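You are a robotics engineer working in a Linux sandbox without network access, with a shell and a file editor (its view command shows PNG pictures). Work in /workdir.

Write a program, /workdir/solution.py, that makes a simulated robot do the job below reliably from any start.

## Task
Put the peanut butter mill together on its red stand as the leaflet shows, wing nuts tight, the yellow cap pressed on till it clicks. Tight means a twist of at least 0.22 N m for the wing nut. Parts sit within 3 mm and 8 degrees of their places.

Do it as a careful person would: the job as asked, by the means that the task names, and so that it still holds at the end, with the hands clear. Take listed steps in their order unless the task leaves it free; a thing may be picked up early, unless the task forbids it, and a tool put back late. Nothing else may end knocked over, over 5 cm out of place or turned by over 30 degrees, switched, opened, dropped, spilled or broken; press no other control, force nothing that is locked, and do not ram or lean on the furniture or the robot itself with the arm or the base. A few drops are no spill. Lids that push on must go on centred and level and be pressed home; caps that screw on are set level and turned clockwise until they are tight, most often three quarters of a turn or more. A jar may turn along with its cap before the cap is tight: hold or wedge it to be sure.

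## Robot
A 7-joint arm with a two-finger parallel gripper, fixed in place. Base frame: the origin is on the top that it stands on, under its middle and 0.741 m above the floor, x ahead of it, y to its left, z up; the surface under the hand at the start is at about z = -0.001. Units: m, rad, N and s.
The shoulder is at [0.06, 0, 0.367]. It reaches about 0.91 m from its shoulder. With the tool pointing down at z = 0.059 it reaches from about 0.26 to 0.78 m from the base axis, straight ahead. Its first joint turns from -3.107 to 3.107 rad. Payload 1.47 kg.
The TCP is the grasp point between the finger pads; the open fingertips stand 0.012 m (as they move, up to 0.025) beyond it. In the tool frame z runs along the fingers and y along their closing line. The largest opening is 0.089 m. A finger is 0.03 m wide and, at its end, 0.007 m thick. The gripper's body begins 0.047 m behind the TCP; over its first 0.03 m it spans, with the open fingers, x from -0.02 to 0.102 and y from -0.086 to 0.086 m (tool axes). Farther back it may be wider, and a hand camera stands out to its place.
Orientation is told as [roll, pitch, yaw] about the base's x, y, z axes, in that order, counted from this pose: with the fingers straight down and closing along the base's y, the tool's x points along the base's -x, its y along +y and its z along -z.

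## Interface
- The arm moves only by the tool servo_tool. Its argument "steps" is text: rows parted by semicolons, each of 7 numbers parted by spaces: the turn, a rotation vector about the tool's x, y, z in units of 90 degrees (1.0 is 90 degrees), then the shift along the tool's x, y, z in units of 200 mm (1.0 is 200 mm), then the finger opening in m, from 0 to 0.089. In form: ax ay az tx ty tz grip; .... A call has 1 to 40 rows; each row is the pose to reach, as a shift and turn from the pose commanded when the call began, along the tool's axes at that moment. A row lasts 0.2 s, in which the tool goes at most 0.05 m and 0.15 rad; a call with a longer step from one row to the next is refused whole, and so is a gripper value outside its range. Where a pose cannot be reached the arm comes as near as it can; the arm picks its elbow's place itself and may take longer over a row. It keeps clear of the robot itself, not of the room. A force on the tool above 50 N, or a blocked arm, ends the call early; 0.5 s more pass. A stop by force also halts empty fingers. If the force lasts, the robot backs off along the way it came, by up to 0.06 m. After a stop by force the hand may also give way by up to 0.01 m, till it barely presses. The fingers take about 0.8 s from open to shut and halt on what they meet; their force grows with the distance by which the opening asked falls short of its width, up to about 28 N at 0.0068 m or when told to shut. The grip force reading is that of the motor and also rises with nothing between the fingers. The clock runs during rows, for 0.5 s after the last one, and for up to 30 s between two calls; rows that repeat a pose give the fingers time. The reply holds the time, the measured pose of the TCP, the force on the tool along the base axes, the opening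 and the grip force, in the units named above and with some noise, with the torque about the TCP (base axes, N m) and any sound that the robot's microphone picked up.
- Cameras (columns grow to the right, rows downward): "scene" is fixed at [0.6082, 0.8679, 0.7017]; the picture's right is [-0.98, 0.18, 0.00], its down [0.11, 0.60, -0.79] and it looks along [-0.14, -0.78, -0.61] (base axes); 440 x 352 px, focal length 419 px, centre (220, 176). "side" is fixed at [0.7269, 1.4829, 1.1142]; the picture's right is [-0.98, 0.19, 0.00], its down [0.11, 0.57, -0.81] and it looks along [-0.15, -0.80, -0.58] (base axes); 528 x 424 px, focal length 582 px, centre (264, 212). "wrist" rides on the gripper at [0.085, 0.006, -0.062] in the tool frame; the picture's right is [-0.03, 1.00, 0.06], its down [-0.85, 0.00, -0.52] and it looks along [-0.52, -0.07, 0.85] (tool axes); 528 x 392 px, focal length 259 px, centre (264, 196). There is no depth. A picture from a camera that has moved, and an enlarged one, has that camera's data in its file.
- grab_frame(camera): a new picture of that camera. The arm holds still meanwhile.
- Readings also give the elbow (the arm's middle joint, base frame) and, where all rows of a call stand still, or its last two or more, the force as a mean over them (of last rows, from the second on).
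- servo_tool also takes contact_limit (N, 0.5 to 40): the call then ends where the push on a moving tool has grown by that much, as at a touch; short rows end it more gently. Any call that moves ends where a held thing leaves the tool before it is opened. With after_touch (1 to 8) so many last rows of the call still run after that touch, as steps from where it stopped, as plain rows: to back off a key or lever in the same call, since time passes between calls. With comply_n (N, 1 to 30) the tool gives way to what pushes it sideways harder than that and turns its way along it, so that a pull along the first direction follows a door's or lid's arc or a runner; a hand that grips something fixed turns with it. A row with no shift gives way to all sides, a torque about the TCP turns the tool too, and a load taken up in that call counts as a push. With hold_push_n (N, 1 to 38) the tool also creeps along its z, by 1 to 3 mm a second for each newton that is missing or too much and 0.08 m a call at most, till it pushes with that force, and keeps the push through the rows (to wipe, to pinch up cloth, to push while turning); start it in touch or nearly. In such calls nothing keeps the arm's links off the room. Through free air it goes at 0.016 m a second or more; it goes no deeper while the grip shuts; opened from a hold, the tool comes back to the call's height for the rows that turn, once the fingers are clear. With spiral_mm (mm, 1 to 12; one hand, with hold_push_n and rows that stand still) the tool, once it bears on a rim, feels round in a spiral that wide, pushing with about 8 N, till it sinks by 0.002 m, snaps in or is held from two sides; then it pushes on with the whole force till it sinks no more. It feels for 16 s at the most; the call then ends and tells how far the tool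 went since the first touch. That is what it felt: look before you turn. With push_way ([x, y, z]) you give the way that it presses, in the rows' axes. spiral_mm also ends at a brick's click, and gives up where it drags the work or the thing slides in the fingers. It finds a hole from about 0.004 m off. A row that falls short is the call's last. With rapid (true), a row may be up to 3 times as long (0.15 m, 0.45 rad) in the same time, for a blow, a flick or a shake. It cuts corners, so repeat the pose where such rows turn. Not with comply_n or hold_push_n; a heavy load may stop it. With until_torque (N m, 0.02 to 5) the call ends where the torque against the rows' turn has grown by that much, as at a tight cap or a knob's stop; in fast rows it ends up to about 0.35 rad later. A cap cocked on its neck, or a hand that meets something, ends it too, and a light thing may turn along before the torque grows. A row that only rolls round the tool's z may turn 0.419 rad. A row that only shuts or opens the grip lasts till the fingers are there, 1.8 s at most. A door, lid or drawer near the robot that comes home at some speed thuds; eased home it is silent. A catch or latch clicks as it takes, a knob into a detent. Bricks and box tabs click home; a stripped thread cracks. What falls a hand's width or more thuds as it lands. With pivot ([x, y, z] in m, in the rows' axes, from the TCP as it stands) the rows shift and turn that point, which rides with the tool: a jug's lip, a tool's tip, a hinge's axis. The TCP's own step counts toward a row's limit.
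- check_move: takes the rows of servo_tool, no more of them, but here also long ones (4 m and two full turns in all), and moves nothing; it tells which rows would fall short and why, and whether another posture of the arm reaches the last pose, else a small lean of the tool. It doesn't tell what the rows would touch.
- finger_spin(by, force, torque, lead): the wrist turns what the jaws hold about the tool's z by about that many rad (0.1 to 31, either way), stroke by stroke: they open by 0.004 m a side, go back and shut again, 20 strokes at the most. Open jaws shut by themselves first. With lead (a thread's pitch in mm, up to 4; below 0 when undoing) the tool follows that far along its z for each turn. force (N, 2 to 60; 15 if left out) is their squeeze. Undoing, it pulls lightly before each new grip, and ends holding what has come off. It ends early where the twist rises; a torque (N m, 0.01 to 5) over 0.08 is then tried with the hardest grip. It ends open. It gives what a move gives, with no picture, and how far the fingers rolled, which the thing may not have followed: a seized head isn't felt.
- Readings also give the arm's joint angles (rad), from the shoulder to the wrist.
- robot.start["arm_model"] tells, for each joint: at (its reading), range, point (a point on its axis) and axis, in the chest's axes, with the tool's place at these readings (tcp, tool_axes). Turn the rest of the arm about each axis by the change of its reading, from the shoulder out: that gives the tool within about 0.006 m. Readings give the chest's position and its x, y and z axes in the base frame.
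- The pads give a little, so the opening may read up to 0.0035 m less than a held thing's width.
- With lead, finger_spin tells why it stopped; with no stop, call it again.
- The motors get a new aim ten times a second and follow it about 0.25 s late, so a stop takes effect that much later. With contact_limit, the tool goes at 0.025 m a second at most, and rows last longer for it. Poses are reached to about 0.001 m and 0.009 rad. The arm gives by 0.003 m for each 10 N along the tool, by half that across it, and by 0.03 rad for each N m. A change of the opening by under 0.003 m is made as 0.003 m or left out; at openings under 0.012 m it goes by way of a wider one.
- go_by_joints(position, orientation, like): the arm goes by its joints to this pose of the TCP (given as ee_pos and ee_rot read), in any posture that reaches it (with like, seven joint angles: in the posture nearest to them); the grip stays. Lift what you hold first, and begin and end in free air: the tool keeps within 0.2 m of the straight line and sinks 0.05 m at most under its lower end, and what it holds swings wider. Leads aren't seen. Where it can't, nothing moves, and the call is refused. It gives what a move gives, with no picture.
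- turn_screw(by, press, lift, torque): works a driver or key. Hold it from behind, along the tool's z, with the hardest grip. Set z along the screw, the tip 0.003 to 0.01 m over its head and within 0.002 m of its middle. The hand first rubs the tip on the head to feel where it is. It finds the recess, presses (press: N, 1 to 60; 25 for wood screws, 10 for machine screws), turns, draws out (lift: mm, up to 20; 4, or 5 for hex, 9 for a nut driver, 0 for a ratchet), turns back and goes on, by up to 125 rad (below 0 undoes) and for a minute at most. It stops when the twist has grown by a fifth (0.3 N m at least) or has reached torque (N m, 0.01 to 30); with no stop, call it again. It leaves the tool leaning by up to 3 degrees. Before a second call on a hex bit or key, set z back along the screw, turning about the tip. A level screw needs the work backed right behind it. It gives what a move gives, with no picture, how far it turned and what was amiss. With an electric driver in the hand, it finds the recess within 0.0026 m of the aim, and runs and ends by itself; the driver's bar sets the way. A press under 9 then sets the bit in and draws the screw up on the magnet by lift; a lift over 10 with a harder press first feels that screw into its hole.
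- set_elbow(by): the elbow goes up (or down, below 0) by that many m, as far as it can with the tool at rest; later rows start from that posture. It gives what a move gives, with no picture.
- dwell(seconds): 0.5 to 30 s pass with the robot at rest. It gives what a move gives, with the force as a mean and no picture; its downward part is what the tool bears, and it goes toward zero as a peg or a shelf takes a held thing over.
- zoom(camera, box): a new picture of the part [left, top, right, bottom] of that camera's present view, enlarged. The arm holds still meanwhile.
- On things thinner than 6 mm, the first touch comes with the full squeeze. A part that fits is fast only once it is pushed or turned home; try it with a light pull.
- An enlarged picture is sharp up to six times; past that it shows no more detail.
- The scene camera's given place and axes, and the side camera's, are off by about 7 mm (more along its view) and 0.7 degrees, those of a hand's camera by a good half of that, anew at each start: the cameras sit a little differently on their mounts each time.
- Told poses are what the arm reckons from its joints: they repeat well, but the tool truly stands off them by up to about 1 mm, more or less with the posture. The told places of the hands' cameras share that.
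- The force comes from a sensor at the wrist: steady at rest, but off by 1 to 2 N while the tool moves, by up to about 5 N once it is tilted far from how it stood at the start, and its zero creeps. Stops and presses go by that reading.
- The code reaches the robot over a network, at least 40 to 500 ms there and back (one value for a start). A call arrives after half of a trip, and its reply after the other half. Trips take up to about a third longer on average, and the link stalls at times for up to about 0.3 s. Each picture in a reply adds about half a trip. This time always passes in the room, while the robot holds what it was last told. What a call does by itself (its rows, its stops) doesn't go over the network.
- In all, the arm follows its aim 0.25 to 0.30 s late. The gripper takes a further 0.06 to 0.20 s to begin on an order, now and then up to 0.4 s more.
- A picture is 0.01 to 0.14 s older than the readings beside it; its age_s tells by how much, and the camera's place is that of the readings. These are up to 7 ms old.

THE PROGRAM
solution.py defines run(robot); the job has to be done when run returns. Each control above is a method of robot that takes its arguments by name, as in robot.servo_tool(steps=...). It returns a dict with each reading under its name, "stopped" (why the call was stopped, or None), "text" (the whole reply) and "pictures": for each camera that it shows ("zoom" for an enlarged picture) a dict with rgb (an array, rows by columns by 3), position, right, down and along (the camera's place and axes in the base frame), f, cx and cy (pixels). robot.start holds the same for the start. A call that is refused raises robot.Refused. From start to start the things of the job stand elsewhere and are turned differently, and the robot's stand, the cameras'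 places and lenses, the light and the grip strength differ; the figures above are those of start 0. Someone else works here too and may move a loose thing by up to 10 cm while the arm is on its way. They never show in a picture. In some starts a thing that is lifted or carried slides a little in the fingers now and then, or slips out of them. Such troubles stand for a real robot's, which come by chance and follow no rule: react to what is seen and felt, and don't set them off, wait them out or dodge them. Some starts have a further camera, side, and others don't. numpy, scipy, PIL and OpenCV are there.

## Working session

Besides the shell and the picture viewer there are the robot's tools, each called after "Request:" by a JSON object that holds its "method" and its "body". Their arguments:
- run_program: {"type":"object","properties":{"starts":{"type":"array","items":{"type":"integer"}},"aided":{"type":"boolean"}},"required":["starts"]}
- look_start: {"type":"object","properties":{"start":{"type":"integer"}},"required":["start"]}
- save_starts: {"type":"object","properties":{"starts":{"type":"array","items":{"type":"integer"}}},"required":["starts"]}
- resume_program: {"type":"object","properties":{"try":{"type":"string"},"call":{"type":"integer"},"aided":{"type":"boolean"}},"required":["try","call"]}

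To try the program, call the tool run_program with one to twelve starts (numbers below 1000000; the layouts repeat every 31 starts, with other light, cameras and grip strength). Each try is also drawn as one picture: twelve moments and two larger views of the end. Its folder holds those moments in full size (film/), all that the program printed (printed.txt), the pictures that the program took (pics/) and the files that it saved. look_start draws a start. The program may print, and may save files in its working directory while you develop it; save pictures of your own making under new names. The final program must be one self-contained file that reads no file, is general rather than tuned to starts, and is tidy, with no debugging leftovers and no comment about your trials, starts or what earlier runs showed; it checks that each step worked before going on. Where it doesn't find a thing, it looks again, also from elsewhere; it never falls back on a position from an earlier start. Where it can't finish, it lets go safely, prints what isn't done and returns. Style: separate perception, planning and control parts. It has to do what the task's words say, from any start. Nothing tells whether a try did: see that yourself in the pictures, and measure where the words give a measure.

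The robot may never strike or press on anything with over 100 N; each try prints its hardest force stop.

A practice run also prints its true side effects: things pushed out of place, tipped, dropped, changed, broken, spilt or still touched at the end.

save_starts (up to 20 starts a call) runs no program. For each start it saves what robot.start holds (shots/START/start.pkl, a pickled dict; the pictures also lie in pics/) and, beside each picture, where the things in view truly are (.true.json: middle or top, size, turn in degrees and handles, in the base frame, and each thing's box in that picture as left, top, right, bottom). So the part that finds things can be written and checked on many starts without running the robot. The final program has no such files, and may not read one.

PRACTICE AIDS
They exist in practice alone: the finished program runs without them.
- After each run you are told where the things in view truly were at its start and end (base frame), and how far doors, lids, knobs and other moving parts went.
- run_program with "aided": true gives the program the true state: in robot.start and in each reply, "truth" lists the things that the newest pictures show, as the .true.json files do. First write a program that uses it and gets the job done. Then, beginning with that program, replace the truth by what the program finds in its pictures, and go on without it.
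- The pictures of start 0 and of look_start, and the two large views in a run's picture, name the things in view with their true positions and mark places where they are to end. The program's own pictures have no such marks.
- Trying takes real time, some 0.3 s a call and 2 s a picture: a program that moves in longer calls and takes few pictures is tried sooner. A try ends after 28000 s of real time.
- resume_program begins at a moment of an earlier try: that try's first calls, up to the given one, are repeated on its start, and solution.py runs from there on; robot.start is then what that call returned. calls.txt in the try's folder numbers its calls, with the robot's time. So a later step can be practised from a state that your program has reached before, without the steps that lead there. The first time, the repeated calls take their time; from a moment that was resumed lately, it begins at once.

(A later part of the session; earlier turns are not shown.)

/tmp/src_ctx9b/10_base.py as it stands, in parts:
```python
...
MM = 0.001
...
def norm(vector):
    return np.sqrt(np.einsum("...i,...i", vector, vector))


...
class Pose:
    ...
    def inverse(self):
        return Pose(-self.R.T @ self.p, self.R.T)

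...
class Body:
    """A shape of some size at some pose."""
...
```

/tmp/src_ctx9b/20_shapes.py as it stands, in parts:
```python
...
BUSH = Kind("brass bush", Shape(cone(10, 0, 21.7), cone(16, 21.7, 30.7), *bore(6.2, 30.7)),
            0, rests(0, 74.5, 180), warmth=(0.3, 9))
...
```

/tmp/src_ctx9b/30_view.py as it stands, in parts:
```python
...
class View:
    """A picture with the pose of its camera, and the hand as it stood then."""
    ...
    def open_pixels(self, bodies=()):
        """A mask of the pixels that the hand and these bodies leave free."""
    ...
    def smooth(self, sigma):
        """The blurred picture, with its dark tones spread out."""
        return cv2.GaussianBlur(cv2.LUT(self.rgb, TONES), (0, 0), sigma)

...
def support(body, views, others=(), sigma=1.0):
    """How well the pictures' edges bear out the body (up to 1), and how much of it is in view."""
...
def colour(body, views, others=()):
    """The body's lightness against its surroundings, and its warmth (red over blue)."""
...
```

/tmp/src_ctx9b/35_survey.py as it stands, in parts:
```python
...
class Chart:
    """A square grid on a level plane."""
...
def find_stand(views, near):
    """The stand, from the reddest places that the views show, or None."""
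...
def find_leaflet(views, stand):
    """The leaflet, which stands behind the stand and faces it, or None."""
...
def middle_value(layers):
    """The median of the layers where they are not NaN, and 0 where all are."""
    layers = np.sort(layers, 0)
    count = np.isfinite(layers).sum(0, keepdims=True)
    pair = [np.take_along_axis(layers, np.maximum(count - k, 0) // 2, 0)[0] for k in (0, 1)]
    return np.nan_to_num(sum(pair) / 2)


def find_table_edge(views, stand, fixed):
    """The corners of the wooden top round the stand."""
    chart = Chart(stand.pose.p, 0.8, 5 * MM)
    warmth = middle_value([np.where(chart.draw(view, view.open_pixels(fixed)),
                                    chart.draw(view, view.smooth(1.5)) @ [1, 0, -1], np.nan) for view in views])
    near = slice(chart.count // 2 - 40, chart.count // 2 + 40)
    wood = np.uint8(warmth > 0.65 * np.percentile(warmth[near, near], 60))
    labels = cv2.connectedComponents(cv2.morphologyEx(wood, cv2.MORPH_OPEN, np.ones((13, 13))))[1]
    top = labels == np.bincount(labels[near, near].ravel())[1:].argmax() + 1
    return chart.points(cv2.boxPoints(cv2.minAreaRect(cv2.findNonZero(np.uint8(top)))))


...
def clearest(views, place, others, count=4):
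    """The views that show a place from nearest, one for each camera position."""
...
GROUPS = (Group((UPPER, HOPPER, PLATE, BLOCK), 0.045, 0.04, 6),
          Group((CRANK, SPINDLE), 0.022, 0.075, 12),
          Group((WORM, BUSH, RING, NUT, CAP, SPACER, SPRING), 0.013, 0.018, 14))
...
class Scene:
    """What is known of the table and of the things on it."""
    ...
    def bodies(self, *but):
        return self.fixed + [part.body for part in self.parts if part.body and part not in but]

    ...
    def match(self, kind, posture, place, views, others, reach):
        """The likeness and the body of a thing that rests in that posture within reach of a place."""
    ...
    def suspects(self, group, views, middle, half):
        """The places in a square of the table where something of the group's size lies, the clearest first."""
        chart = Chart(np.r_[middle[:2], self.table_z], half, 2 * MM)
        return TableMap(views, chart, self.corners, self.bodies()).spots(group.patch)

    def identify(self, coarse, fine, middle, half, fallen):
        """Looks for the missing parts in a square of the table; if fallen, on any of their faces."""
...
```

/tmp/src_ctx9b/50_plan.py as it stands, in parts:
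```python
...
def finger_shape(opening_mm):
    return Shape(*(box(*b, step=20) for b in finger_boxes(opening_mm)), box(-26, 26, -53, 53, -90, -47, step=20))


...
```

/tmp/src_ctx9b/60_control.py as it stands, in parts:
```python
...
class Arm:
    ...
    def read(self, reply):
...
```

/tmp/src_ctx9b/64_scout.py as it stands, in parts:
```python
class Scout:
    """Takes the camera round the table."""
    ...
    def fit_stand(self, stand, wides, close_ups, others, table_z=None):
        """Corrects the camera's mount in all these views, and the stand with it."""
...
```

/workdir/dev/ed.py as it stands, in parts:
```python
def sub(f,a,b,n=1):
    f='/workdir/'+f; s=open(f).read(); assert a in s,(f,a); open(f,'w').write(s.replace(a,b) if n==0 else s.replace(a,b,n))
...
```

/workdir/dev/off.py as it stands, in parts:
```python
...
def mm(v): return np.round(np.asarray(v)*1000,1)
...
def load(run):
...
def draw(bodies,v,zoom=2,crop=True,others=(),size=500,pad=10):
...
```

```bash
cd /workdir && cat > dev/pv.py <<'EOF'
exec(open('/workdir/dev/off.py').read())
import json
def pics(d):
    out=[]
    for f in sorted(glob.glob(d+'/pics/*.json'),key=lambda f:int(os.path.basename(f).split('_')[0])):
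        n=os.path.basename(f)[:-5]
        if 'scene' in n or 'side' in n or 'true' in n: continue
        out.append((n,f))
    return out
def pic(f):
    p=json.load(open(f)); p['rgb']=cv2.imread(f[:-4]+'png')[...,::-1].copy(); return p
def groups_of(d,limit=None):
    P=pics(d); groups=[]
    c=pickle.load(open(sorted(glob.glob('/workdir/runs/035_*/ck_0.pkl'))[0],'rb')); told_mount=Pose(*c['mount'])
    for n,f in P[1:limit]:
        v=View(pic(f)); v.hand=Body(finger_shape(89),v.told@told_mount.inverse()); v.name=n
        if 'wrist' in n: groups.append([v])
        else: groups[-1].append(v)
    return groups,View(pic(P[0][1]))
class E: pass
def survey_of(d,limit=None):
    groups,v0=groups_of(d,limit)
    pan=[];i=0
    while len(groups[i])==1: pan.append(groups[i][0]); i+=1
    ring=[]
    while i<len(groups) and len(groups[i])>=6 and len(ring)<6: ring.append(groups[i][:6]); i+=1
    stand=find_stand(pan,v0.pose.p)
    wides=[g[0] for g in ring]; quarters=[v for g in ring for v in g[1:5]]; close=[g[5] for g in ring]
    sc=Scout(None,E()); stand=sc.fit_stand(stand,pan+wides,close,quarters)
    for g in groups[i:]:
        for v in g: v.pose=v.told@sc.eye.correction
    scene=Scene(stand,find_leaflet(pan+wides,stand),wides)
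    return scene,pan,wides,quarters,groups[i:]
EOF
cat > dev/t43.py <<'EOF'
exec(open('/workdir/dev/pv.py').read())
scene,pan,wides,quarters,rest=survey_of('runs/039_start209',120)
print(mm(scene.stand.pose.p),scene.scale,mm(scene.corners))
scene.identify(wides,quarters,scene.stand.pose.p,0.55,False)
for p in scene.parts: print(p.kind.name,p.body and mm(p.body.middle))
true=np.array([.221,.654,scene.table_z])
for i,s in enumerate(itertools.islice(scene.suspects(GROUPS[2],wides,scene.stand.pose.p,.55),40)): print(i,mm(s),mm(norm(s-true)))
views=clearest(quarters,true,scene.bodies())
ims=[]
for k in GROUPS[2].kinds:
    s,b=scene.match(k,k.postures[0],true,views,scene.fixed,.018); print(k.name,s,mm(b.middle),support(b,views),colour(b,views))
    if k is BUSH: ims=[draw([b],v,6,size=300,pad=60) for v in views]
cv2.imwrite('/tmp/a.png',np.hstack(ims))
EOF
python dev/t43.py
```

```text
[306.6 310.6  -4.3] 0.947653355045794 [[-101.6  192.1   -4.3]
 [ 799.7  179.4   -4.3]
 [ 810.6  955.2   -4.3]
 [ -90.7  967.9   -4.3]]
upper plate None
hopper [530.2 604.8  23.7]
toothed plate [134.1 269.    5.8]
spindle block [251.  464.1  15.2]
spindle [251.  463.8  76.5]
crank [-60.8 210.4  24.2]
feed worm [415.5 298.7  27. ]
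brass bush [221.  654.   10.3]
white ring [429.8 425.5  -0.5]
wing nut [191.7 335.5   3.7]
wing nut [418.8 237.6   3.7]
yellow cap None
black spacer [483.  235.3   4.2]
black spacer None
blue spring [461.6 511.7   3.2]
blue spring [335.5 545.3   3.2]
0 [708.6 804.6  -4.3] 510.4
1 [710.6 818.6  -4.3] 516.6
2 [706.6 790.6  -4.3] 504.5
3 [-87.4 216.6  -4.3] 535.1
4 [-15.4 206.6  -4.3] 506.0
5 [-35.4 238.6  -4.3] 488.1
6 [-23.4 218.6  -4.3] 499.3
7 [576.6 588.6  -4.3] 361.6
8 [294.6 442.6  -4.3] 223.8
9 [696.6 812.6  -4.3] 501.4
10 [512.6 576.6  -4.3] 301.7
11 [708.6 832.6  -4.3] 519.3
12 [238.6 644.6  -4.3] 20.0
13 [358.6 574.6  -4.3] 158.9
14 [720.6 796.6  -4.3] 519.6
15 [514.6 696.6  -4.3] 296.7
16 [298.6 474.6  -4.3] 195.5
17 [224.6 634.6  -4.3] 19.7
18 [532.6 572.6  -4.3] 322.1
19 [806.6 824.6  -4.3] 610.0
20 [632.6 766.6  -4.3] 426.8
21 [ 80.6 346.6  -4.3] 337.9
22 [694.6 798.6  -4.3] 495.2
23 [128.6 564.6  -4.3] 128.5
24 [134.6 846.6  -4.3] 211.1
25 [348.6 406.6  -4.3] 278.4
26 [798.6 698.6  -4.3] 579.4
27 [580.6 728.6  -4.3] 367.3
28 [224.6 422.6  -4.3] 231.4
29 [-81.4 312.6  -4.3] 456.0
30 [-37.4 224.6  -4.3] 501.1
31 [576.6 794.6  -4.3] 382.4
32 [128.6 544.6  -4.3] 143.2
33 [722.6 810.6  -4.3] 525.5
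34 [368.6 564.6  -4.3] 172.6
35 [580.6 710.6  -4.3] 364.1
36 [574.6 574.6  -4.3] 362.4
37 [130.6 696.6  -4.3] 99.9
38 [580.6 688.6  -4.3] 361.3
39 [350.6 420.6  -4.3] 267.0
feed worm 0.0 [204.4 647.1  27. ] (0.0, 0.0) [0. 0.]
brass bush -0.4 [203.9 648.4  10.3] (0.0, 0.0) [0. 0.]
white ring 0.0 [203.  654.   -0.5] (0.0, 0.0) [0. 0.]
wing nut 0.0 [203.8 648.6   3.7] (0.0, 0.0) [0. 0.]
yellow cap -0.4 [203.  654.    3.3] (0.0, 0.0) [0. 0.]
black spacer -0.4 [203.  654.    4.2] (0.0, 0.0) [0. 0.]
blue spring -0.2 [203.  654.    3.2] (0.0, 0.0) [0. 0.]Traceback (most recent call last):
  File "/workdir/dev/t43.py", line 13, in <module>
    cv2.imwrite('/tmp/a.png',np.hstack(ims))
                             ~~~~~~~~~^^^^^
    return _nx.concatenate(arrs, 1, dtype=dtype, casting=casting)
           ~~~~~~~~~~~~~~~^^^^^^^^^^^^^^^^^^^^^^^^^^^^^^^^^^^^^^^
ValueError: need at least one array to concatenate
```

```bash
cd /workdir && cat > dev/t44.py <<'EOF'
exec(open('/workdir/dev/pv.py').read())
scene,pan,wides,quarters,rest=survey_of('runs/039_start209',120)
stand=scene.stand; chart = Chart(stand.pose.p, 0.8, 5 * MM)
lay=[np.where(chart.draw(v, v.open_pixels(scene.fixed))[...,None],chart.draw(v, v.smooth(1.5)), np.nan) for v in wides]
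col=middle_value(lay); warmth=middle_value([l@[1,0,-1] for l in lay])
near = slice(chart.count // 2 - 40, chart.count // 2 + 40)
ref=np.percentile(warmth[near, near], 60); print(ref)
wood = np.uint8(warmth > 0.65 * ref)
op=cv2.morphologyEx(wood, cv2.MORPH_OPEN, np.ones((13, 13)))
g=lambda a: cv2.cvtColor(np.uint8(np.clip(a,0,255)),cv2.COLOR_GRAY2BGR)
im=np.hstack([np.uint8(np.clip(np.exp(col)-40,0,255))[...,::-1],g(warmth/ref*170),g(wood*100+op*155)])
cv2.imwrite('/tmp/a.png',cv2.resize(im,None,fx=2,fy=2,interpolation=cv2.INTER_NEAREST))
EOF
python dev/t44.py
```

```text
0.33611421585083007
```

View /tmp/a.png

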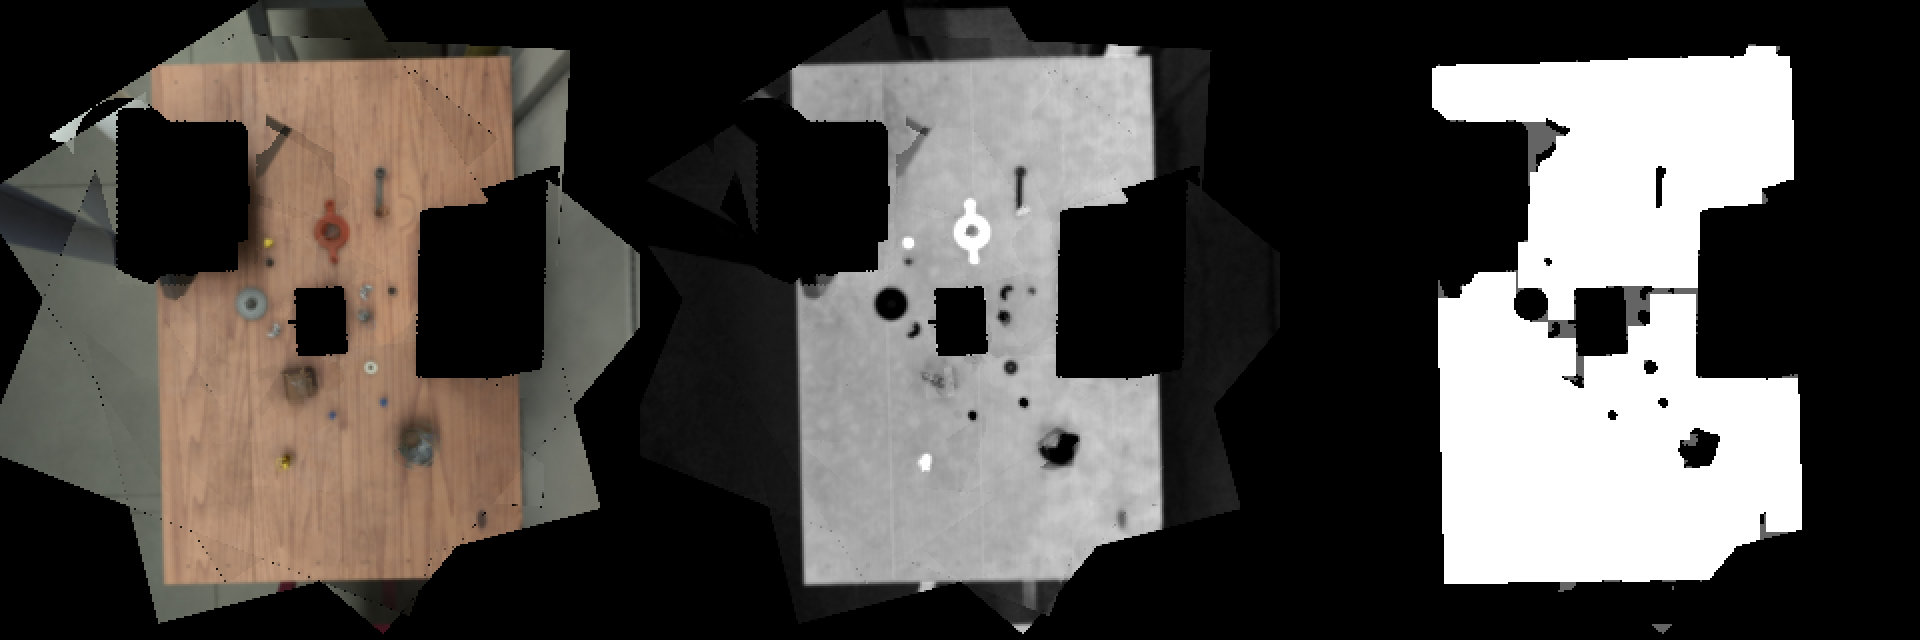

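```bash
cd /workdir && python - <<'EOF'
exec(open('dev/ed.py').read())
sub('src/35_survey.py',"    top = labels == np.bincount(labels[near, near].ravel())[1:].argmax() + 1\n","    top = np.isin(labels, labels[near, near]) & (labels > 0)\n")
EOF
grep -n "corners" src/*.py; ls -d runs/*/pics | wc -l; nproc; for d in runs/0{2,3}*; do n=$(ls $d/pics 2>/dev/null| wc -l); [ $n -gt 150 ] && echo -n "$d:$n "; done; df -h /workdir | tail -1
```

```text
src/10_base.py:199:def prism(corners, z0, z1, frame=Pose(), hole=False, sharp=True, step=1.5):
src/10_base.py:201:    corners = np.c_[np.array(corners, float), np.zeros(len(corners))]
src/10_base.py:202:    sides = np.roll(corners, -1, 0) - corners
src/10_base.py:204:    offsets = np.r_[(normals[:-2] * corners).sum(1), z1, -z0]
src/10_base.py:205:    lines = [(c + z * Z, s) for c, s in zip(corners, sides) for z in (z0, z1)]
src/10_base.py:206:    lines += [(c + z0 * Z, (z1 - z0) * Z) for c in corners if z1 - z0 > 5]
src/10_base.py:211:                      for c, s in zip(corners, sides)
src/10_base.py:213:    low, high = corners.min(0), corners.max(0)
src/10_base.py:227:    corners = towards((np.arange(6) + 0.5) * np.pi / 3)[:, :2] * flats / np.sqrt(3)
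src/10_base.py:228:    return prism(corners, z0, z1, **options)
src/35_survey.py:115:    """The corners of the wooden top round the stand."""
src/35_survey.py:129:    def __init__(self, views, chart, corners, known):
src/35_survey.py:131:        cv2.fillConvexPoly(top, np.int32(chart.cells(corners)), 1)
src/35_survey.py:222:        self.corners = find_table_edge(views, stand, self.fixed)
src/35_survey.py:247:        return TableMap(views, chart, self.corners, self.bodies()).spots(group.patch)
src/52_grasp.py:72:        corners = tips[:, None] + PAD_HALF * np.outer((-1, 1), axes[:, 0])
src/52_grasp.py:73:        clear = (corners[..., 2] > ground_z + (1.5 + abs(axes[2, 1]) * (self.width / 2 + 12)) * MM).all(1)
src/52_grasp.py:75:            clear &= (body.pose.local(corners)[..., 2] > (self.floor or self.low) * body.scale * MM).all(1)
src/52_grasp.py:297:        sides = unit(np.roll(scene.corners, -1, 0) - scene.corners)
src/52_grasp.py:299:        inside = ((places[..., None, :] - scene.corners) * inward).sum(-1).min(-1)
src/60_control.py:57:    def line(self, *corners, step=0.03):
src/60_control.py:58:        """Poses in short steps from the present aim through the corners."""
src/60_control.py:60:        for a, b in zip((self.aim, *corners), corners):
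103
2
runs/025_start51:214 runs/025_start53:300 runs/025_start62:826 runs/025_start67:372 runs/025_start79:290 runs/025_start92:276 runs/028_start62:520 runs/028_start63:216 runs/028_start65:236 runs/028_start66:342 runs/028_start67:214 runs/028_start92:218 runs/030_start64:234 runs/030_start68:314 runs/030_start69:318 runs/030_start70:236 runs/030_start71:266 runs/030_start72:320 runs/031_start73:796 runs/031_start74:882 runs/032_start75:214 runs/032_start76:254 runs/032_start77:540 runs/032_start78:244 runs/032_start80:242 runs/032_start81:288 runs/033_start82:1758 runs/033_start83:1174 runs/033_start84:2028 runs/033_start85:1100 runs/034_start86:336 runs/034_start87:246 runs/034_start88:320 runs/034_start89:266 runs/034_start90:276 runs/034_start91:270 runs/035_start108:246 runs/035_start113:264 runs/035_start114:278 runs/035_start115:264 runs/035_start116:222 runs/035_start118:338 runs/037_start102:298 runs/037_start106:230 runs/037_start112:232 runs/037_start149:278 runs/038_start200:220 runs/038_start201:502 runs/038_start202:264 runs/038_start203:282 runs/038_start204:292 runs/038_start205:210 runs/039_start206:268 runs/039_start207:530 runs/039_start208:252 runs/039_start209:1766 runs/039_start210:336 runs/039_start211:302 /dev/vda        252G  9.4G   72G  12% /
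```

```bash
cd /workdir && cat > dev/t45.py <<'EOF'
exec(open('/workdir/dev/pv.py').read())
for d in sys.argv[1:]:
    try:
        scene,pan,wides,quarters,rest=survey_of(d,48)
        c=scene.corners; s=sorted(norm(np.roll(c,1,0)-c))
        L=scene.stand.pose.inverse()@scene.fixed[1].pose
        print(d,len(pan),len(wides),mm(s[::2]),'leaf',mm(L.p)[:2],round(np.degrees(L.yaw)),round(scene.fixed[1].scale,2),np.round(support(scene.fixed[1],pan+wides),2),'stand',np.round(support(scene.stand,pan),2),flush=True)
    except Exception as e: print(d,'ERR',repr(e),flush=True)
EOF
L=$(for d in runs/0{2,3}*; do n=$(ls $d/pics 2>/dev/null| wc -l); [ $n -gt 150 ] && echo $d; done); echo $L | OMP_NUM_THREADS=1 xargs -n 29 -P 2 python dev/t45.py | sort | sed 's/runs\///'
```

```text
025_start51 4 5 [ 901.9 1326.5] leaf [ 20.8 364.1] 5 0.94 [0.91 0.38] stand [0.79 0.75]
025_start53 4 6 [ 897.5 1331.6] leaf [ 51.9 353.4] -2 0.97 [0.81 0.39] stand [0.78 0.48]
025_start62 4 6 [ 899.5 1458.2] leaf [ 54.3 353.7] 0 0.98 [0.92 0.53] stand [0.79 0.98]
025_start67 4 6 [ 899.8 1324. ] leaf [  3.5 373.5] -1 1.0 [0.86 0.43] stand [0.75 0.64]
025_start79 4 6 [ 900.5 1353. ] leaf [ 72.8 358.4] 5 1.01 [0.83 0.48] stand [0.77 0.98]
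025_start92 4 6 [ 902.  1330.9] leaf [ 83.4 360.7] 5 0.96 [0.88 0.61] stand [0.77 0.81]
028_start62 4 6 [ 899.4 1454.3] leaf [ 53.7 354. ] 0 0.98 [0.92 0.53] stand [0.8  0.98]
028_start63 4 6 [ 901.1 1357.2] leaf [-36.8 354.2] -2 0.95 [0.92 0.34] stand [0.76 0.75]
028_start65 4 6 [ 901.2 1416.2] leaf [ 20.5 329. ] 1 1.02 [0.92 0.33] stand [0.77 0.72]
028_start66 4 6 [ 903.5 1416. ] leaf [ -7.8 349.8] -1 1.01 [0.87 0.42] stand [0.76 0.73]
028_start67 4 6 [ 899.9 1324.3] leaf [  2.3 373.7] 0 1.0 [0.86 0.45] stand [0.76 0.64]
028_start92 4 6 [ 902.4 1334.8] leaf [ 84.1 360.8] 5 0.96 [0.88 0.61] stand [0.77 0.82]
030_start64 4 6 [ 900.  1361.1] leaf [ 44.6 347.9] -5 1.07 [0.87 0.59] stand [0.78 0.74]
030_start68 4 6 [ 908.7 1442.8] leaf [-67.  339.2] -1 0.96 [0.92 0.67] stand [0.71 0.99]
030_start69 4 6 [ 900.  1311.6] leaf [-89.6 346.8] 5 1.05 [0.91 0.38] stand [0.71 0.69]
030_start70 4 6 [ 897.  1341.8] leaf [ 14.7 356.5] 1 1.08 [0.86 0.34] stand [0.76 0.59]
030_start71 4 6 [ 899.7 1335.5] leaf [ 52.5 355.1] -4 0.97 [0.86 0.46] stand [0.77 0.94]
030_start72 4 6 [ 897.3 1365.6] leaf [-79.6 302.3] 2 1.04 [0.92 0.39] stand [0.8  0.57]
031_start73 4 6 [ 902.2 1379.6] leaf [ 14.2 364.6] -2 1.03 [0.88 0.39] stand [0.78 0.56]
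031_start74 4 6 [ 896.5 1378. ] leaf [ 42.5 302.8] 4 1.04 [0.91 0.4 ] stand [0.74 0.75]
032_start75 4 6 [ 900.5 1354.7] leaf [ 67.4 364.4] 1 0.94 [0.88 0.44] stand [0.74 0.64]
032_start76 4 6 [ 902.4 1375.6] leaf [100.1 345.5] 1 1.06 [0.86 0.5 ] stand [0.77 0.98]
032_start77 4 6 [ 898.  1375.3] leaf [-76.6 342.7] 4 1.0 [0.86 0.45] stand [0.76 0.99]
032_start78 4 6 [ 902.1 1447.3] leaf [-85.4 326.1] 9 0.93 [0.91 0.45] stand [0.79 0.76]
032_start80 4 6 [ 901.1 1327.4] leaf [  2.9 359.7] -3 1.01 [0.91 0.53] stand [0.8  0.78]
032_start81 4 6 [ 896.5 1422.8] leaf [-16.3 357.2] 0 0.95 [0.81 0.38] stand [0.8  0.67]
033_start82 4 6 [ 900.  1307.9] leaf [ 21.5 364.4] 5 0.95 [0.9  0.42] stand [0.77 0.58]
033_start83 4 6 [ 903.7 1439.9] leaf [ 86.9 352.4] 2 1.03 [0.92 0.35] stand [0.81 0.62]
033_start84 4 6 [ 902.4 1406.4] leaf [ 65.9 350.9] -4 0.97 [0.92 0.45] stand [0.72 0.85]
033_start85 4 6 [ 906.8 1357.5] leaf [ 57.8 336.6] 3 0.97 [0.93 0.4 ] stand [0.75 0.75]
034_start86 4 6 [ 904.5 1343.1] leaf [ 75.3 353.4] -6 0.97 [0.84 0.4 ] stand [0.75 0.75]
034_start87 4 6 [ 900.1 1353.6] leaf [-23.3 350.6] 2 1.08 [0.89 0.53] stand [0.74 0.98]
034_start88 4 6 [ 906.5 1377. ] leaf [-79.5 314.1] 3 0.94 [0.92 0.63] stand [0.77 0.94]
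034_start89 4 6 [ 902.7 1429.9] leaf [-31.3 357.9] 3 0.99 [0.89 0.44] stand [0.78 0.63]
034_start90 4 6 [ 902.8 1416.7] leaf [-103.5  364.4] 0 0.96 [0.92 0.53] stand [0.72 1.  ]
034_start91 4 6 [ 901.9 1362.6] leaf [ 13.9 345.8] -2 1.05 [0.87 0.53] stand [0.76 0.63]
035_start108 4 6 [ 899.7 1360.7] leaf [-78.6 341.9] 4 1.0 [0.89 0.5 ] stand [0.8  0.59]
035_start113 4 5 [ 902. 1382.] leaf [ 20.2 364.1] 5 0.94 [0.87 0.55] stand [0.78 0.65]
035_start114 4 6 [ 902.6 1379.1] leaf [ 87.  353.8] 2 1.04 [0.83 0.51] stand [0.76 0.58]
035_start115 4 6 [ 900.9 1328.2] leaf [ 47.4 353.7] -1 0.97 [0.9  0.49] stand [0.81 0.53]
035_start116 4 6 [ 900.1 1350.9] leaf [ 54.  338.2] 4 0.96 [0.85 0.43] stand [0.74 0.75]
035_start118 4 6 [ 974.3 1486.5] leaf [-23.5 349.6] 2 1.08 [0.9  0.59] stand [0.8  0.71]
037_start102 4 6 [ 906.6 1385.4] leaf [ 49.4 356.9] -3 0.97 [0.92 0.4 ] stand [0.76 0.8 ]
037_start106 4 6 [ 912.8 1463.9] leaf [ 67.6 363.1] 1 0.94 [0.93 0.48] stand [0.74 0.87]
037_start112 4 6 [ 902.6 1308.1] leaf [-17.5 359.4] 1 0.95 [0.8  0.48] stand [0.78 0.91]
037_start149 4 6 [ 905.8 1322.1] leaf [-24.3 352.8] 2 1.07 [0.92 0.37] stand [0.77 0.53]
038_start200 4 6 [ 896.9 1403.7] leaf [ 98.  345.6] 2 1.06 [0.92 0.52] stand [0.8 0.7]
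038_start201 4 6 [ 896.1 1350.3] leaf [-77.1 341.2] 4 1.0 [0.91 0.65] stand [0.76 1.  ]
038_start202 4 6 [ 902.2 1385.1] leaf [-84.3 327. ] 9 0.94 [0.93 0.49] stand [0.79 1.  ]
038_start203 4 6 [ 899.1 1384.8] leaf [ 74.2 357.8] 4 1.0 [0.9  0.39] stand [0.83 0.59]
038_start204 4 6 [ 902.2 1358.6] leaf [ -2.  359.2] -2 1.01 [0.86 0.53] stand [0.72 0.94]
038_start205 4 6 [ 900.7 1307.3] leaf [-16.6 358.3] 0 0.95 [0.82 0.46] stand [0.75 0.98]
039_start206 4 5 [ 898.4 1312.8] leaf [ 21.4 364.3] 5 0.95 [0.84 0.55] stand [0.73 1.  ]
039_start207 4 6 [ 903.9 1381.3] leaf [ 89.  351.7] 2 1.03 [0.92 0.44] stand [0.75 0.95]
039_start208 4 6 [ 906.3 1331.9] leaf [ 55.6 353.4] -2 0.97 [0.82 0.43] stand [0.74 0.62]
039_start209 4 6 [ 899.1 1328.8] leaf [ 52.6 338.7] 4 0.97 [0.89 0.35] stand [0.8  0.56]
039_start210 4 6 [ 901.  1404.1] leaf [ 75.3 352.3] -6 0.96 [0.9  0.47] stand [0.76 1.  ]
039_start211 4 6 [ 900.6 1308.8] leaf [-23.  352.3] 2 1.07 [0.88 0.45] stand [0.76 0.57]
```

```bash
cd /workdir && cat src/66_fitter.py
```

```text
class Hand:
    """Takes parts, carries them and sets them down."""

    def __init__(self, arm, eye, planner):
        self.arm, self.eye, self.planner, self.scene = arm, eye, planner, planner.scene
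        self.part = self.plan = self.load = None

    @property
    def held(self):
        """The held part's body, where it is now."""
        return self.load.at(self.arm.tool @ self.load.pose)

    def check(self, arrived):
        if self.load and not self.arm.is_holding:
            raise Setback(f"the {self.part.kind.name} slipped out of the fingers")
        if not arrived:
            raise Setback("the arm did not get through")

    def go(self, pose):
        distance, angle = self.arm.aim.apart(pose)
        if distance < 0.012 and angle < 0.06:
            self.check(self.arm.move(pose))
        else:
            self.check(self.arm.travel(pose, self.planner.room(self.part), self.load))

    def approach(self, part, make_plan):
        """Goes over the part and looks at it closely; gives the transfer that suits it, or None."""
        for _ in range(4):
            plan = make_plan()
            if not plan:
                return None
            self.arm.grip(plan.source.opening)
            self.go(plan.source.path[-1])
            before = part.body.pose
            if not self.scene.refit(part, self.eye.close_up(part.body.skin, 0.012)):
                raise Setback(f"the {part.kind.name} is not where it was")
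            shift, angle = before.apart(part.body.pose)
            if shift < 4 * MM and angle < 0.05:
                change = part.body.pose @ before.inverse()
                plan.source.path = [change @ pose for pose in plan.source.path]
                return plan
        raise Setback(f"the {part.kind.name} does not keep still")

    def miss(self, part, plan, what):
        """Backs out of a grasp that has failed; after two in a row the part is looked for anew."""
        _, risen, clear = plan.source.path
        self.arm.grip(plan.source.opening)
        self.arm.follow(self.arm.line(risen, clear) if self.arm.tool.p[2] < risen.p[2] else self.arm.line(clear))
        part.misses += 1
        if part.misses % 2 == 0:
            self.scene.forget(part)
        raise Setback(what)

    def take(self, part, plan):
        arm, (grasp, risen, clear) = self.arm, plan.source.path
        if not (arm.move(risen.blend(clear, 0.25)) and arm.follow(arm.line(risen, grasp) + [grasp], contact_limit=5)):
            self.miss(part, plan, f"the fingers met something over the {part.kind.name}")
        arm.grip(0)
        misfit = abs(arm.width - plan.grip.width * part.body.scale * MM)
        if not arm.is_holding or misfit > 4 * MM and not plan.grip.rough:
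            self.miss(part, plan, f"the {part.kind.name} is not between the fingers")
        part.misses = 0
        arm.has_clicked = False
        self.part, self.plan, self.load = part, plan, part.body.at(arm.tool.inverse() @ part.body.pose)
        self.check(arm.follow(arm.line(risen, clear, step=0.015)))

    def look(self, foot=(-np.inf, np.inf)):
        """Looks how the part lies between the fingers; touch may have told bounds for its foot's height."""
        view = self.eye.close_up(self.held.skin, 0.01)
        body = locate_held(self.held, view, self.scene.bodies(self.part))
        if body:
            sight, z = body.middle - view.pose.p, body.pose.p[2]
            pose = body.pose.shifted(sight / sight[2] * (np.clip(z, *foot) - z))
            self.load = body.at(self.arm.tool.inverse() @ pose)

    def bring(self):
        """Takes the held part to just over where it goes."""
        _, hover, clear = self.plan.target.path
        self.go(clear)
        self.check(self.arm.move(hover, rest=2))
        if not self.plan.grip.rough:
            self.look()

    def aim_for(self, goal):
        """The pose to command so that the held part is at the goal (a pose)."""
        pose, period = self.held.pose, self.part.kind.period
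        rotation = between(pose.R[:, 2], goal.R[:, 2])
        if period and self.part.kind is not NUT and goal.tilt < 0.1:
            rotation = turn(Z * wrap(turn_vector(goal.R @ (rotation @ pose.R).T)[2], period)) @ rotation
        axes = rotation @ self.arm.tool.R
        return Pose(goal.p - axes @ self.load.pose.p, axes)

    @property
    def swing(self):
        """By how much the held part has tipped between the fingers."""
        planned = self.plan.target.path[0].R.T @ self.plan.goal.pose.R[:, 2]
        return norm(planned - self.load.pose.R[:, 2])

    def release(self):
        """Opens, and leaves as planned."""
        arm, (_, risen, clear) = self.arm, self.plan.target.path
        self.part.body = self.held
        self.part = self.load = None
        arm.grip(self.plan.target.opening)
        up = Pose(np.r_[arm.aim.p[:2], max(risen.p[2], arm.aim.p[2])], arm.aim.R)
        self.check(arm.follow(arm.line(up, up.shifted(clear.p - risen.p))))

    def set_down(self):
        """Puts the held part on the table, which rights it if it has tipped between the fingers."""
        arm, part, plan = self.arm, self.part, self.plan
        self.bring()
        aim = self.aim_for(plan.goal.pose) if self.swing < 0.15 else plan.target.path[0]
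        self.check(arm.move(Pose(np.r_[aim.p[:2], arm.aim.p[2]], aim.R), rest=1))
        for limit in (1.5, 6, 6):
            if arm.tool.p[2] > aim.p[2] + 2.5 * MM:
                arm.feel(aim.shifted(-2.5 * MM * Z * (plan.grip is not ENDWAYS)), limit, 1 * MM)
                self.check(True)
        self.release()
        part.body = plan.goal
        if plan.target is not plan.source:
            spot = np.r_[plan.goal.middle[:2], self.scene.table_z]
            part.body = part.kind.resting(spot, plan.goal.pose.R, plan.goal.scale)
            if not self.scene.refit(part, self.eye.close_up(part.body.skin, 0.025), fallen=plan.goal.pose.tilt > 0.1):
                raise Setback(f"the {part.kind.name} did not stay where it was put")

    def recover(self):
        """Gets the hand free after a setback; a part that it still holds is set aside."""
        if self.load and self.arm.is_holding:
            self.rise()
            self.check(True)
            self.plan = self.planner.aside(self.part, self.plan)
            self.set_down()
        elif self.load:
            self.part.body = self.held
            self.scene.forget(self.part)
            self.part = self.load = None
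        self.rise()

    def rise(self):
        """Goes straight up until there is room round the hand and what it holds."""
        arm, room = self.arm, self.planner.room(self.part)
        for height in np.arange(0, 0.2, 0.01):
            pose = arm.aim.shifted(height * Z)
            points = pose.apply(self.load.skin if self.load else fingertip(arm.width) * Z[None])
            if min(room.for_hand(pose, arm.width), room.for_points(points), points[:, 2].min() - room.table_z) > 0.015:
                break
        if height:
            arm.move(pose, 0.01, contact_limit=20)


PROBES = [np.array(probe) for probe in (
    (0, 0), (1, 0), (-1, 0), (0, 1), (0, -1), (1, 1), (-1, -1), (1, -1), (-1, 1), (2, 0), (-2, 0), (0, 2), (0, -2))]
NUT_END = 122.5
NUT_PITCH = 1.25 * MM
WING_OPENING = 14 * MM
TIGHT = 0.29
SLACK = 2.5 * MM
MOST_SWING = 0.25


class Fitter:
    """Puts parts on the mill and makes them fast."""

    def __init__(self, hand):
        self.hand, self.arm, self.eye = hand, hand.arm, hand.eye
        self.planner, self.scene = hand.planner, hand.scene
        self.free_force = np.zeros(3)

    def find_mouth(self, step, goal):
        """The goal's pose, set over the hole, stud or spindle as the camera sees it from here."""
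        stand, hand = self.scene.stand, self.hand
        host = self.scene.of_kind(SPINDLE)[0].body if step.entry == SPINDLE_TOP else stand
        view = self.eye.close_up(stand.point(step.x, 0, step.entry), 0.03)
        others = [body for body in self.scene.bodies(hand.part) if body is not host] + [hand.held]
        return goal.pose.shifted((host.pose.p - stand.pose.p) * [1, 1, 0] + locate_host(host, view, others))

    def ledges(self, step):
        """The heights over the seat at which the part may bear."""
        return (np.array([*step.ledges, step.seat]) - step.seat) * self.scene.scale * MM

    def lower(self, step, seat):
        """Feels down, slowly past the ledges; gives the height over the seat at which the part bears."""
        aim, ledges = self.hand.aim_for(seat), self.ledges(step)
        heights = [self.arm.aim.p[2] - aim.p[2]]
        while heights[-1] > -6 * MM:
            heights.append(heights[-1] - np.clip(np.abs(heights[-1] - ledges).min() / 3, 1 * MM, 5 * MM))
        self.arm.follow([aim.shifted(height * Z) for height in heights[1:]],
                        contact_limit=2.5 if step.kind is NUT else 5)
        self.hand.check(True)
        return self.hand.held.pose.p[2] - seat.p[2]

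    def probes(self, step, seat):
        """Poses near the seat to try for a part that bears too early, first the way that it is pushed."""
        push = (self.arm.force - self.free_force)[:2]
        way = unit(push) * (norm(push) > 1.2)
        shifted = [seat.shifted(np.r_[probe, 0] * MM) for probe in sorted(PROBES, key=lambda p: norm(p - way))]
        twists = (0.07, 0.2, 0.33, 0.46) if step.kind in KEYED else (0.015,) if step.kind is UPPER else ()
        turned = [seat.turned(Z * side * twist) for twist in twists for side in (1, -1)]
        return shifted[:1] + turned[:2] + shifted[1:] + turned[2:]

    def feel_round(self, step, seat):
        """Feels round with a small part that bears too early; gives the pose at which it sank, or None."""
        if self.hand.load.radius > SMALL or not step.rise:
            return None
        before = self.hand.held.pose.p[2]
        self.arm.spiral(5)
        self.hand.check(True)
        foot = self.hand.held.pose.p
        return Pose(np.r_[foot[:2], seat.p[2]], seat.R) if foot[2] < before - 1 * MM else None

    def tap_round(self, step, seat, gap):
        """Lifts a part that bears too early and tries beside; gives the pose at which it sank, or None.

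        Where it is caught on a ledge, that tells its height, and it is looked at again.
        """
        arm, hand, ledges = self.arm, self.hand, self.ledges(step)
        ledge, touched, rubs = ledges[np.abs(ledges - gap).argmin()], arm.tool.p[2], self.only_rubs(step, gap)
        for count, other in enumerate(self.probes(step, seat)[:3 if rubs else None]):
            hand.check(arm.move(Pose(np.r_[arm.aim.p[:2], touched + 2.5 * MM], arm.aim.R), rest=1))
            if abs(ledge - gap) < 0.01 and count % 5 == 0 and not rubs:
                hand.look(seat.p[2] + ledge + arm.tool.p[2] - touched + np.array([-2, 0.7]) * MM)
            if hand.swing > MOST_SWING:
                raise Setback(f"the {hand.part.kind.name} has tipped between the fingers")
            lifted = hand.held.pose.p[2] - seat.p[2]
            hand.check(arm.move(hand.aim_for(other).shifted(lifted * Z), rest=1))
            if self.lower(step, other) < max(SLACK, lifted - 4.5 * MM):
                return other
        return None

    def only_rubs(self, step, gap):
        """Whether a part that bears so high over its seat is past all ledges and nearly down."""
        return gap < min(0.02, self.ledges(step)[-2] - 7 * MM)

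    def work_in(self, step, seat):
        """Lowers the held part until it sits, or only rubs a little over its seat; gives that seat, or None."""
        self.free_force = self.arm.force
        slack = np.clip(self.lower(step, seat) - 2 * MM, SLACK, 4 * MM)
        for _ in range(8):
            gap = self.hand.held.pose.p[2] - seat.p[2]
            if gap < slack:
                return seat
            deeper = self.feel_round(step, seat) or self.tap_round(step, seat, gap)
            if not deeper:
                break
            seat = deeper
        return seat if self.only_rubs(step, gap) else None

    def line_up(self, seat):
        """Turns the held crank, and the spindle with it, to lie along the stand; gives its seat then."""
        twist = Z * wrap(self.scene.stand.pose.yaw - seat.yaw)
        if norm(twist) < 0.05:
            return seat
        arc = [self.arm.aim.turned(share * twist, seat.p) for share in np.linspace(0, 1, 12)]
        self.hand.check(self.arm.follow(arc))
        return seat.turned(twist)

    def insert(self, step):
        """Puts the held part in its place, lets go, and looks whether it sits."""
        hand, part, goal = self.hand, self.hand.part, self.hand.plan.goal
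        hand.bring()
        if hand.swing > MOST_SWING:
            raise Setback(f"the {part.kind.name} has tipped between the fingers")
        seat = self.find_mouth(step, goal)
        over = (step.rise * goal.scale + 5 * MM) * Z
        hand.check(self.arm.move(hand.aim_for(seat).shifted(over), rest=2))
        seat = self.work_in(step, seat)
        if not seat:
            raise Setback(f"the {part.kind.name} does not go down to its seat")
        if step.kind is CRANK:
            seat = self.line_up(seat)
        hand.release()
        expected = goal.at(seat) if step.kind in (CRANK, CAP) else goal
        self.scene.spot_seated(part, expected, [self.eye.close_up(expected.skin, 0.01)])
        if not part.fitted:
            raise Setback(f"the {part.kind.name} is not seen in its seat")

    def wind(self, angle, step, zero):
        """Turns the gripped nut clockwise by an angle, or till it is tight; tells whether it is."""
        arm, angles = self.arm, np.linspace(0, angle, int(angle / step) + 2)[1:]
        arm.follow([arm.aim.turned(-Z * part) for part in angles], until_torque=0.1)
        twists = [0.1 if arm.stopped else arm.torque[2] - zero]
        while max(twists[-2:]) > 0.07 and min(twists[-2:]) < TIGHT and len(twists) < 12:
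            arm.follow([arm.aim.turned(-Z * np.clip(1.4 * (TIGHT + 0.02 - twists[-1]), 0, 0.1))] * 3)
            twists.append(arm.torque[2] - zero)
        return len(twists) > 1 and min(twists[-2:]) >= TIGHT

    def stroke(self, angle, step, zero):
        """Shuts on the wings, winds and opens; tells whether the nut is tight, and how it drew the hand to its axis."""
        arm, free = self.arm, self.arm.tool.p
        try:
            arm.grip(0)
            if not 2 * MM < arm.width < 6 * MM:
                raise Setback("the wing nut's wings are not between the fingers")
            gripped = arm.tool.p
            return self.wind(angle, step, zero), (gripped + arm.tool.p) / 2 - free
        finally:
            arm.grip(WING_OPENING)

    def tighten(self, nut):
        """Screws a wing nut down by half turns until it is tight."""
        arm, hand, stand = self.arm, self.hand, self.scene.stand
        last = arm.model.bearing(nut.body.pose.p) - np.pi / 2
        lowest = stand.point(0, 0, NUT_END)[2]

        def on_wings(yaw):
            tips = max(nut.body.point(0, 0, 13)[2], stand.point(0, 0, STUD_TOP + 1.5)[2])
            return Pose(np.r_[nut.body.pose.p[:2], tips + fingertip(4 * MM)], leaning(yaw))

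        arm.grip(WING_OPENING)
        now = last + (nut.body.pose.yaw - last) % np.pi
        hand.go(on_wings(now).shifted(0.07 * Z))
        self.scene.spot_seated(nut, nut.body, [self.eye.close_up(nut.body.skin, 0.01)])
        if not nut.fitted:
            raise Setback("the wing nut is not on its stud")
        yaw, zeros = last + (nut.body.pose.yaw - last) % np.pi, []
        for _ in range(24):
            back = [on_wings(a).shifted(0.013 * Z) for a in np.linspace(now, yaw, int(abs(yaw - now) / 0.38) + 2)]
            hand.check(arm.follow(arm.line(back[0]) + back[1:] + [back[-1]] + [on_wings(yaw)] * 2, contact_limit=6))
            zeros.append(arm.torque[2])
            step = 0.26 if nut.body.pose.p[2] > lowest + 2 * MM else 0.1
            tight, drag = self.stroke(yaw - last, step, np.mean(zeros[-6:]))
            sunk = min(NUT_PITCH * stand.scale * (yaw - last) / (2 * np.pi), nut.body.pose.p[2] - lowest)
            nut.body = nut.body.at(Pose(nut.body.pose.p + np.r_[drag[:2], -sunk], turn(Z * arm.tool.yaw)))
            if tight:
                hand.check(arm.move(arm.aim.shifted(0.09 * Z)))
                return
            now, yaw = last + 1 + wrap(arm.aim.yaw - last - 1), last + np.pi
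        raise Setback("the wing nut does not get tight")

    def press(self, cap):
        """Presses on the cap with shut fingers, harder and harder, until it clicks.

        The fingers hold the spindle up against the crank's weight, and ease off so that it stays upright.
        """
        arm, hand = self.arm, self.hand
        access = self.planner.from_above(cap, cap.body.point(0, 0, 16), circle(12))
        if not access:
            raise Setback("there is no room to press on the cap")
        top, risen, clear = access.path
        arm.grip(0)
        hand.go(clear)
        hand.check(arm.move(risen.shifted(6 * MM * Z), rest=1))
        if arm.feel(top.shifted(-6 * MM * Z), 3, 1.5 * MM):
            cap.fitted = False
            raise Setback("the cap is not under the fingers")
        upright = self.scene.stand.point(-1.5, 0, SPINDLE_TOP)
        for push in (10, 17, 24, 30, 35, 38):
            if not arm.has_clicked:
                arm.bear(upright, push)
        if not arm.has_clicked:
            arm.feel(arm.aim.shifted(-3 * MM * Z), 7, 0.3 * MM)
        for push in (15, 8, 5, 5):
            arm.bear(upright, push)
        hand.check(arm.follow(arm.line(arm.aim.shifted(0.015 * Z), clear, step=0.01)))
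        if not arm.has_clicked:
            raise Setback("the cap has not clicked")
```

```bash
cd /workdir && cat src/37_inhand.py; sed -n '/^class Step/,/^def /p' src/52_grasp.py | head -60; cat dev/o.sh dev/w.sh; cp -r src /tmp/src_ctx10a; dev/build.sh dev/ck.py dev/e13.py
```

```text
# =============================================================================
# Perception: the part in the hand, and its place on the mill
# =============================================================================

def level_axes(tool):
    """Towards the camera's side, along the closing line, and up."""
    across = unit(tool.R[:, 1] * [1, 1, 0])
    return np.column_stack([np.cross(across, Z), across, Z])


def locate_held(body, view, others):
    """Where the picture shows a held part that should be as the body is, or None.

    The part may have stayed as it was, slid or spun between the pads, or swung about the closing line.
    """
    axes, pads = level_axes(view.hand.pose), view.hand.pose.apply(0.02 * Z)

    def settle(guess, pitch):
        for _ in range(3):
            guess = refine(guess, [view], others, 1 * MM, axes, x=5 * MM, y=1 * MM, z=5 * MM, pitch=pitch, yaw=0.1)
        return support(guess, [view], others)[0], guess

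    def best_of(angles, axis, pivot, pitch):
        guesses = [body.at(body.pose.turned(axis * angle, pivot)) for angle in angles]
        guesses = [guess for _, guess in scan(guesses, [view], 0.012, 0.8 * MM, others, axes.T[::2], keep=2)]
        return best_scored(settle(guess, pitch) for guess in (fit, *guesses))

    fit = refine(body, [view], others, 1.5 * MM, axes, x=1 * MM, y=1 * MM, yaw=0.1)
    score = support(fit, [view], others)[0]
    spins = np.linspace(-0.16, 0.16, 17) if body.radius > 0.06 else [0]
    slid_score, slid = best_of(spins, body.pose.R[:, 2], body.pose.p, 0.001)
    if slid_score > score + 0.03 or slid_score > score and abs(slid.middle[2] - fit.middle[2]) > 2 * MM:
        score, fit = slid_score, slid
    swings = np.linspace(-0.3, 0.3, 13) if score > 0.5 else np.linspace(-0.9, 0.9, 31)
    swung_score, swung = best_of(swings, axes[:, 1], pads, 0.1)
    if swung_score > score + 0.06 and body.pose.apart(swung.pose)[1] * body.radius > 1.5 * MM:
        score, fit = swung_score, swung
    return fit if score > 0.4 else None


def locate_host(host, view, others):
    """By how much the picture shows the stand or the spindle to be off its known place."""
    guesses = host, scan([host], [view], 3.5 * MM, 0.6 * MM, others)[0][1]
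    fits = [refine(guess, [view], others, 1.2 * MM, x=1 * MM, y=1 * MM) for guess in guesses]
    scores = [support(fit, [view], others)[0] - 20 * norm(fit.pose.p - host.pose.p) for fit in fits]
    return (fits[np.argmax(scores)].pose.p - host.pose.p) * (max(scores) > 0.45)


class Step:
    """A step of the leaflet, in the stand's axes (mm).

    The part goes down at x. Its foot passes the ledges, heights at which it may catch
    on the mill, and ends at the height seat.
    """
    kind: Kind
    ledges: tuple
    seat: float
    x: float = 0.0

    @property
    def entry(self):
        return self.ledges[0]

    @property
    def rise(self):
        """The length (m) of its way down."""
        return (self.entry - self.seat) * MM


SPINDLE_TOP, HEX_TOP, STUD_TOP = 207.4, 191.2, 136.0
STUDS = (-STUD_X, STUD_X)
KEYED = (PLATE, WORM, CRANK)
STEPS = (Step(BUSH, (BOWL_FLOOR,), 44.3),
         Step(RING, (75,), 75),
         Step(SPINDLE, (83, 75), 47),
         Step(PLATE, (SPINDLE_TOP, HEX_TOP), 88),
         Step(WORM, (SPINDLE_TOP, HEX_TOP), 109.2),
         *(Step(SPACER, (STUD_TOP,), 80, x) for x in STUDS),
         Step(UPPER, (SPINDLE_TOP, STUD_TOP), 97.9),
         *(Step(SPRING, (STUD_TOP,), 106.8, x) for x in STUDS),
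         *(Step(NUT, (STUD_TOP,), 131.2, x) for x in STUDS),
         Step(HOPPER, (SPINDLE_TOP, 150, 123.3), 112.3),
         Step(CRANK, (SPINDLE_TOP, HEX_TOP), 175.2),
         Step(CAP, (SPINDLE_TOP,), 198.8))

PAD_SPOTS = np.array(list(itertools.product(np.arange(-14, 14.5, 2), [0], -np.arange(2, 32, 0.4)))) * MM


@dataclass(frozen=True)
class Grip:
    """A way to take a part (mm): the pads lie on two lines along its axis, from low to top.

    The lines are centred on x, in the part's axes, but for aside. The camera's side faces
    any of the yaws, and the lines lie by any of the offsets off the pads' middle. The pads
    stay above floor. With a lean outside leans, the grip only serves to move the part about
    on the table. A rough grip takes the part as a lump, whichever way it lies, and may turn it.
    """
    width: float
    low: float
    top: float
    floor: float = None
    x: float = 0.0
    aside: float = 0.0
    yaws: tuple = tuple(circle(24))
    offsets: tuple = (0, 8, -8)
    leans: tuple = (-0.25, 0.85)
    rough: bool = False
    cost: float = 0.0
#!/bin/bash
# o.sh run [width]: compact log
grep -v '\] zoom\|\] grab' /workdir/runs/$1*/out.txt | sed 's/the force on the tool changed by as much as was asked.*/TOUCH/; s/np.float64(\([-0-9]*\.[0-9]\{1,2\}\)[0-9]*)/\1/g; s/  */ /g; s/\[ /[/g' | cut -c1-${2:-220}
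#!/bin/bash
# w.sh run a b [width]: log between calls a and b
/workdir/dev/o.sh $1 ${4:-180} | awk -v a=$2 -v b=$3 '/^ \[[0-9]+\]/{n=substr($1,2)+0} n>=a&&n<=b' | sed "s/{'contact_limit': \([0-9.]*\)}/cl\1/; s/ M \[[^]]*\]//; s/; the commanded.*//"
2564 solution.py
```

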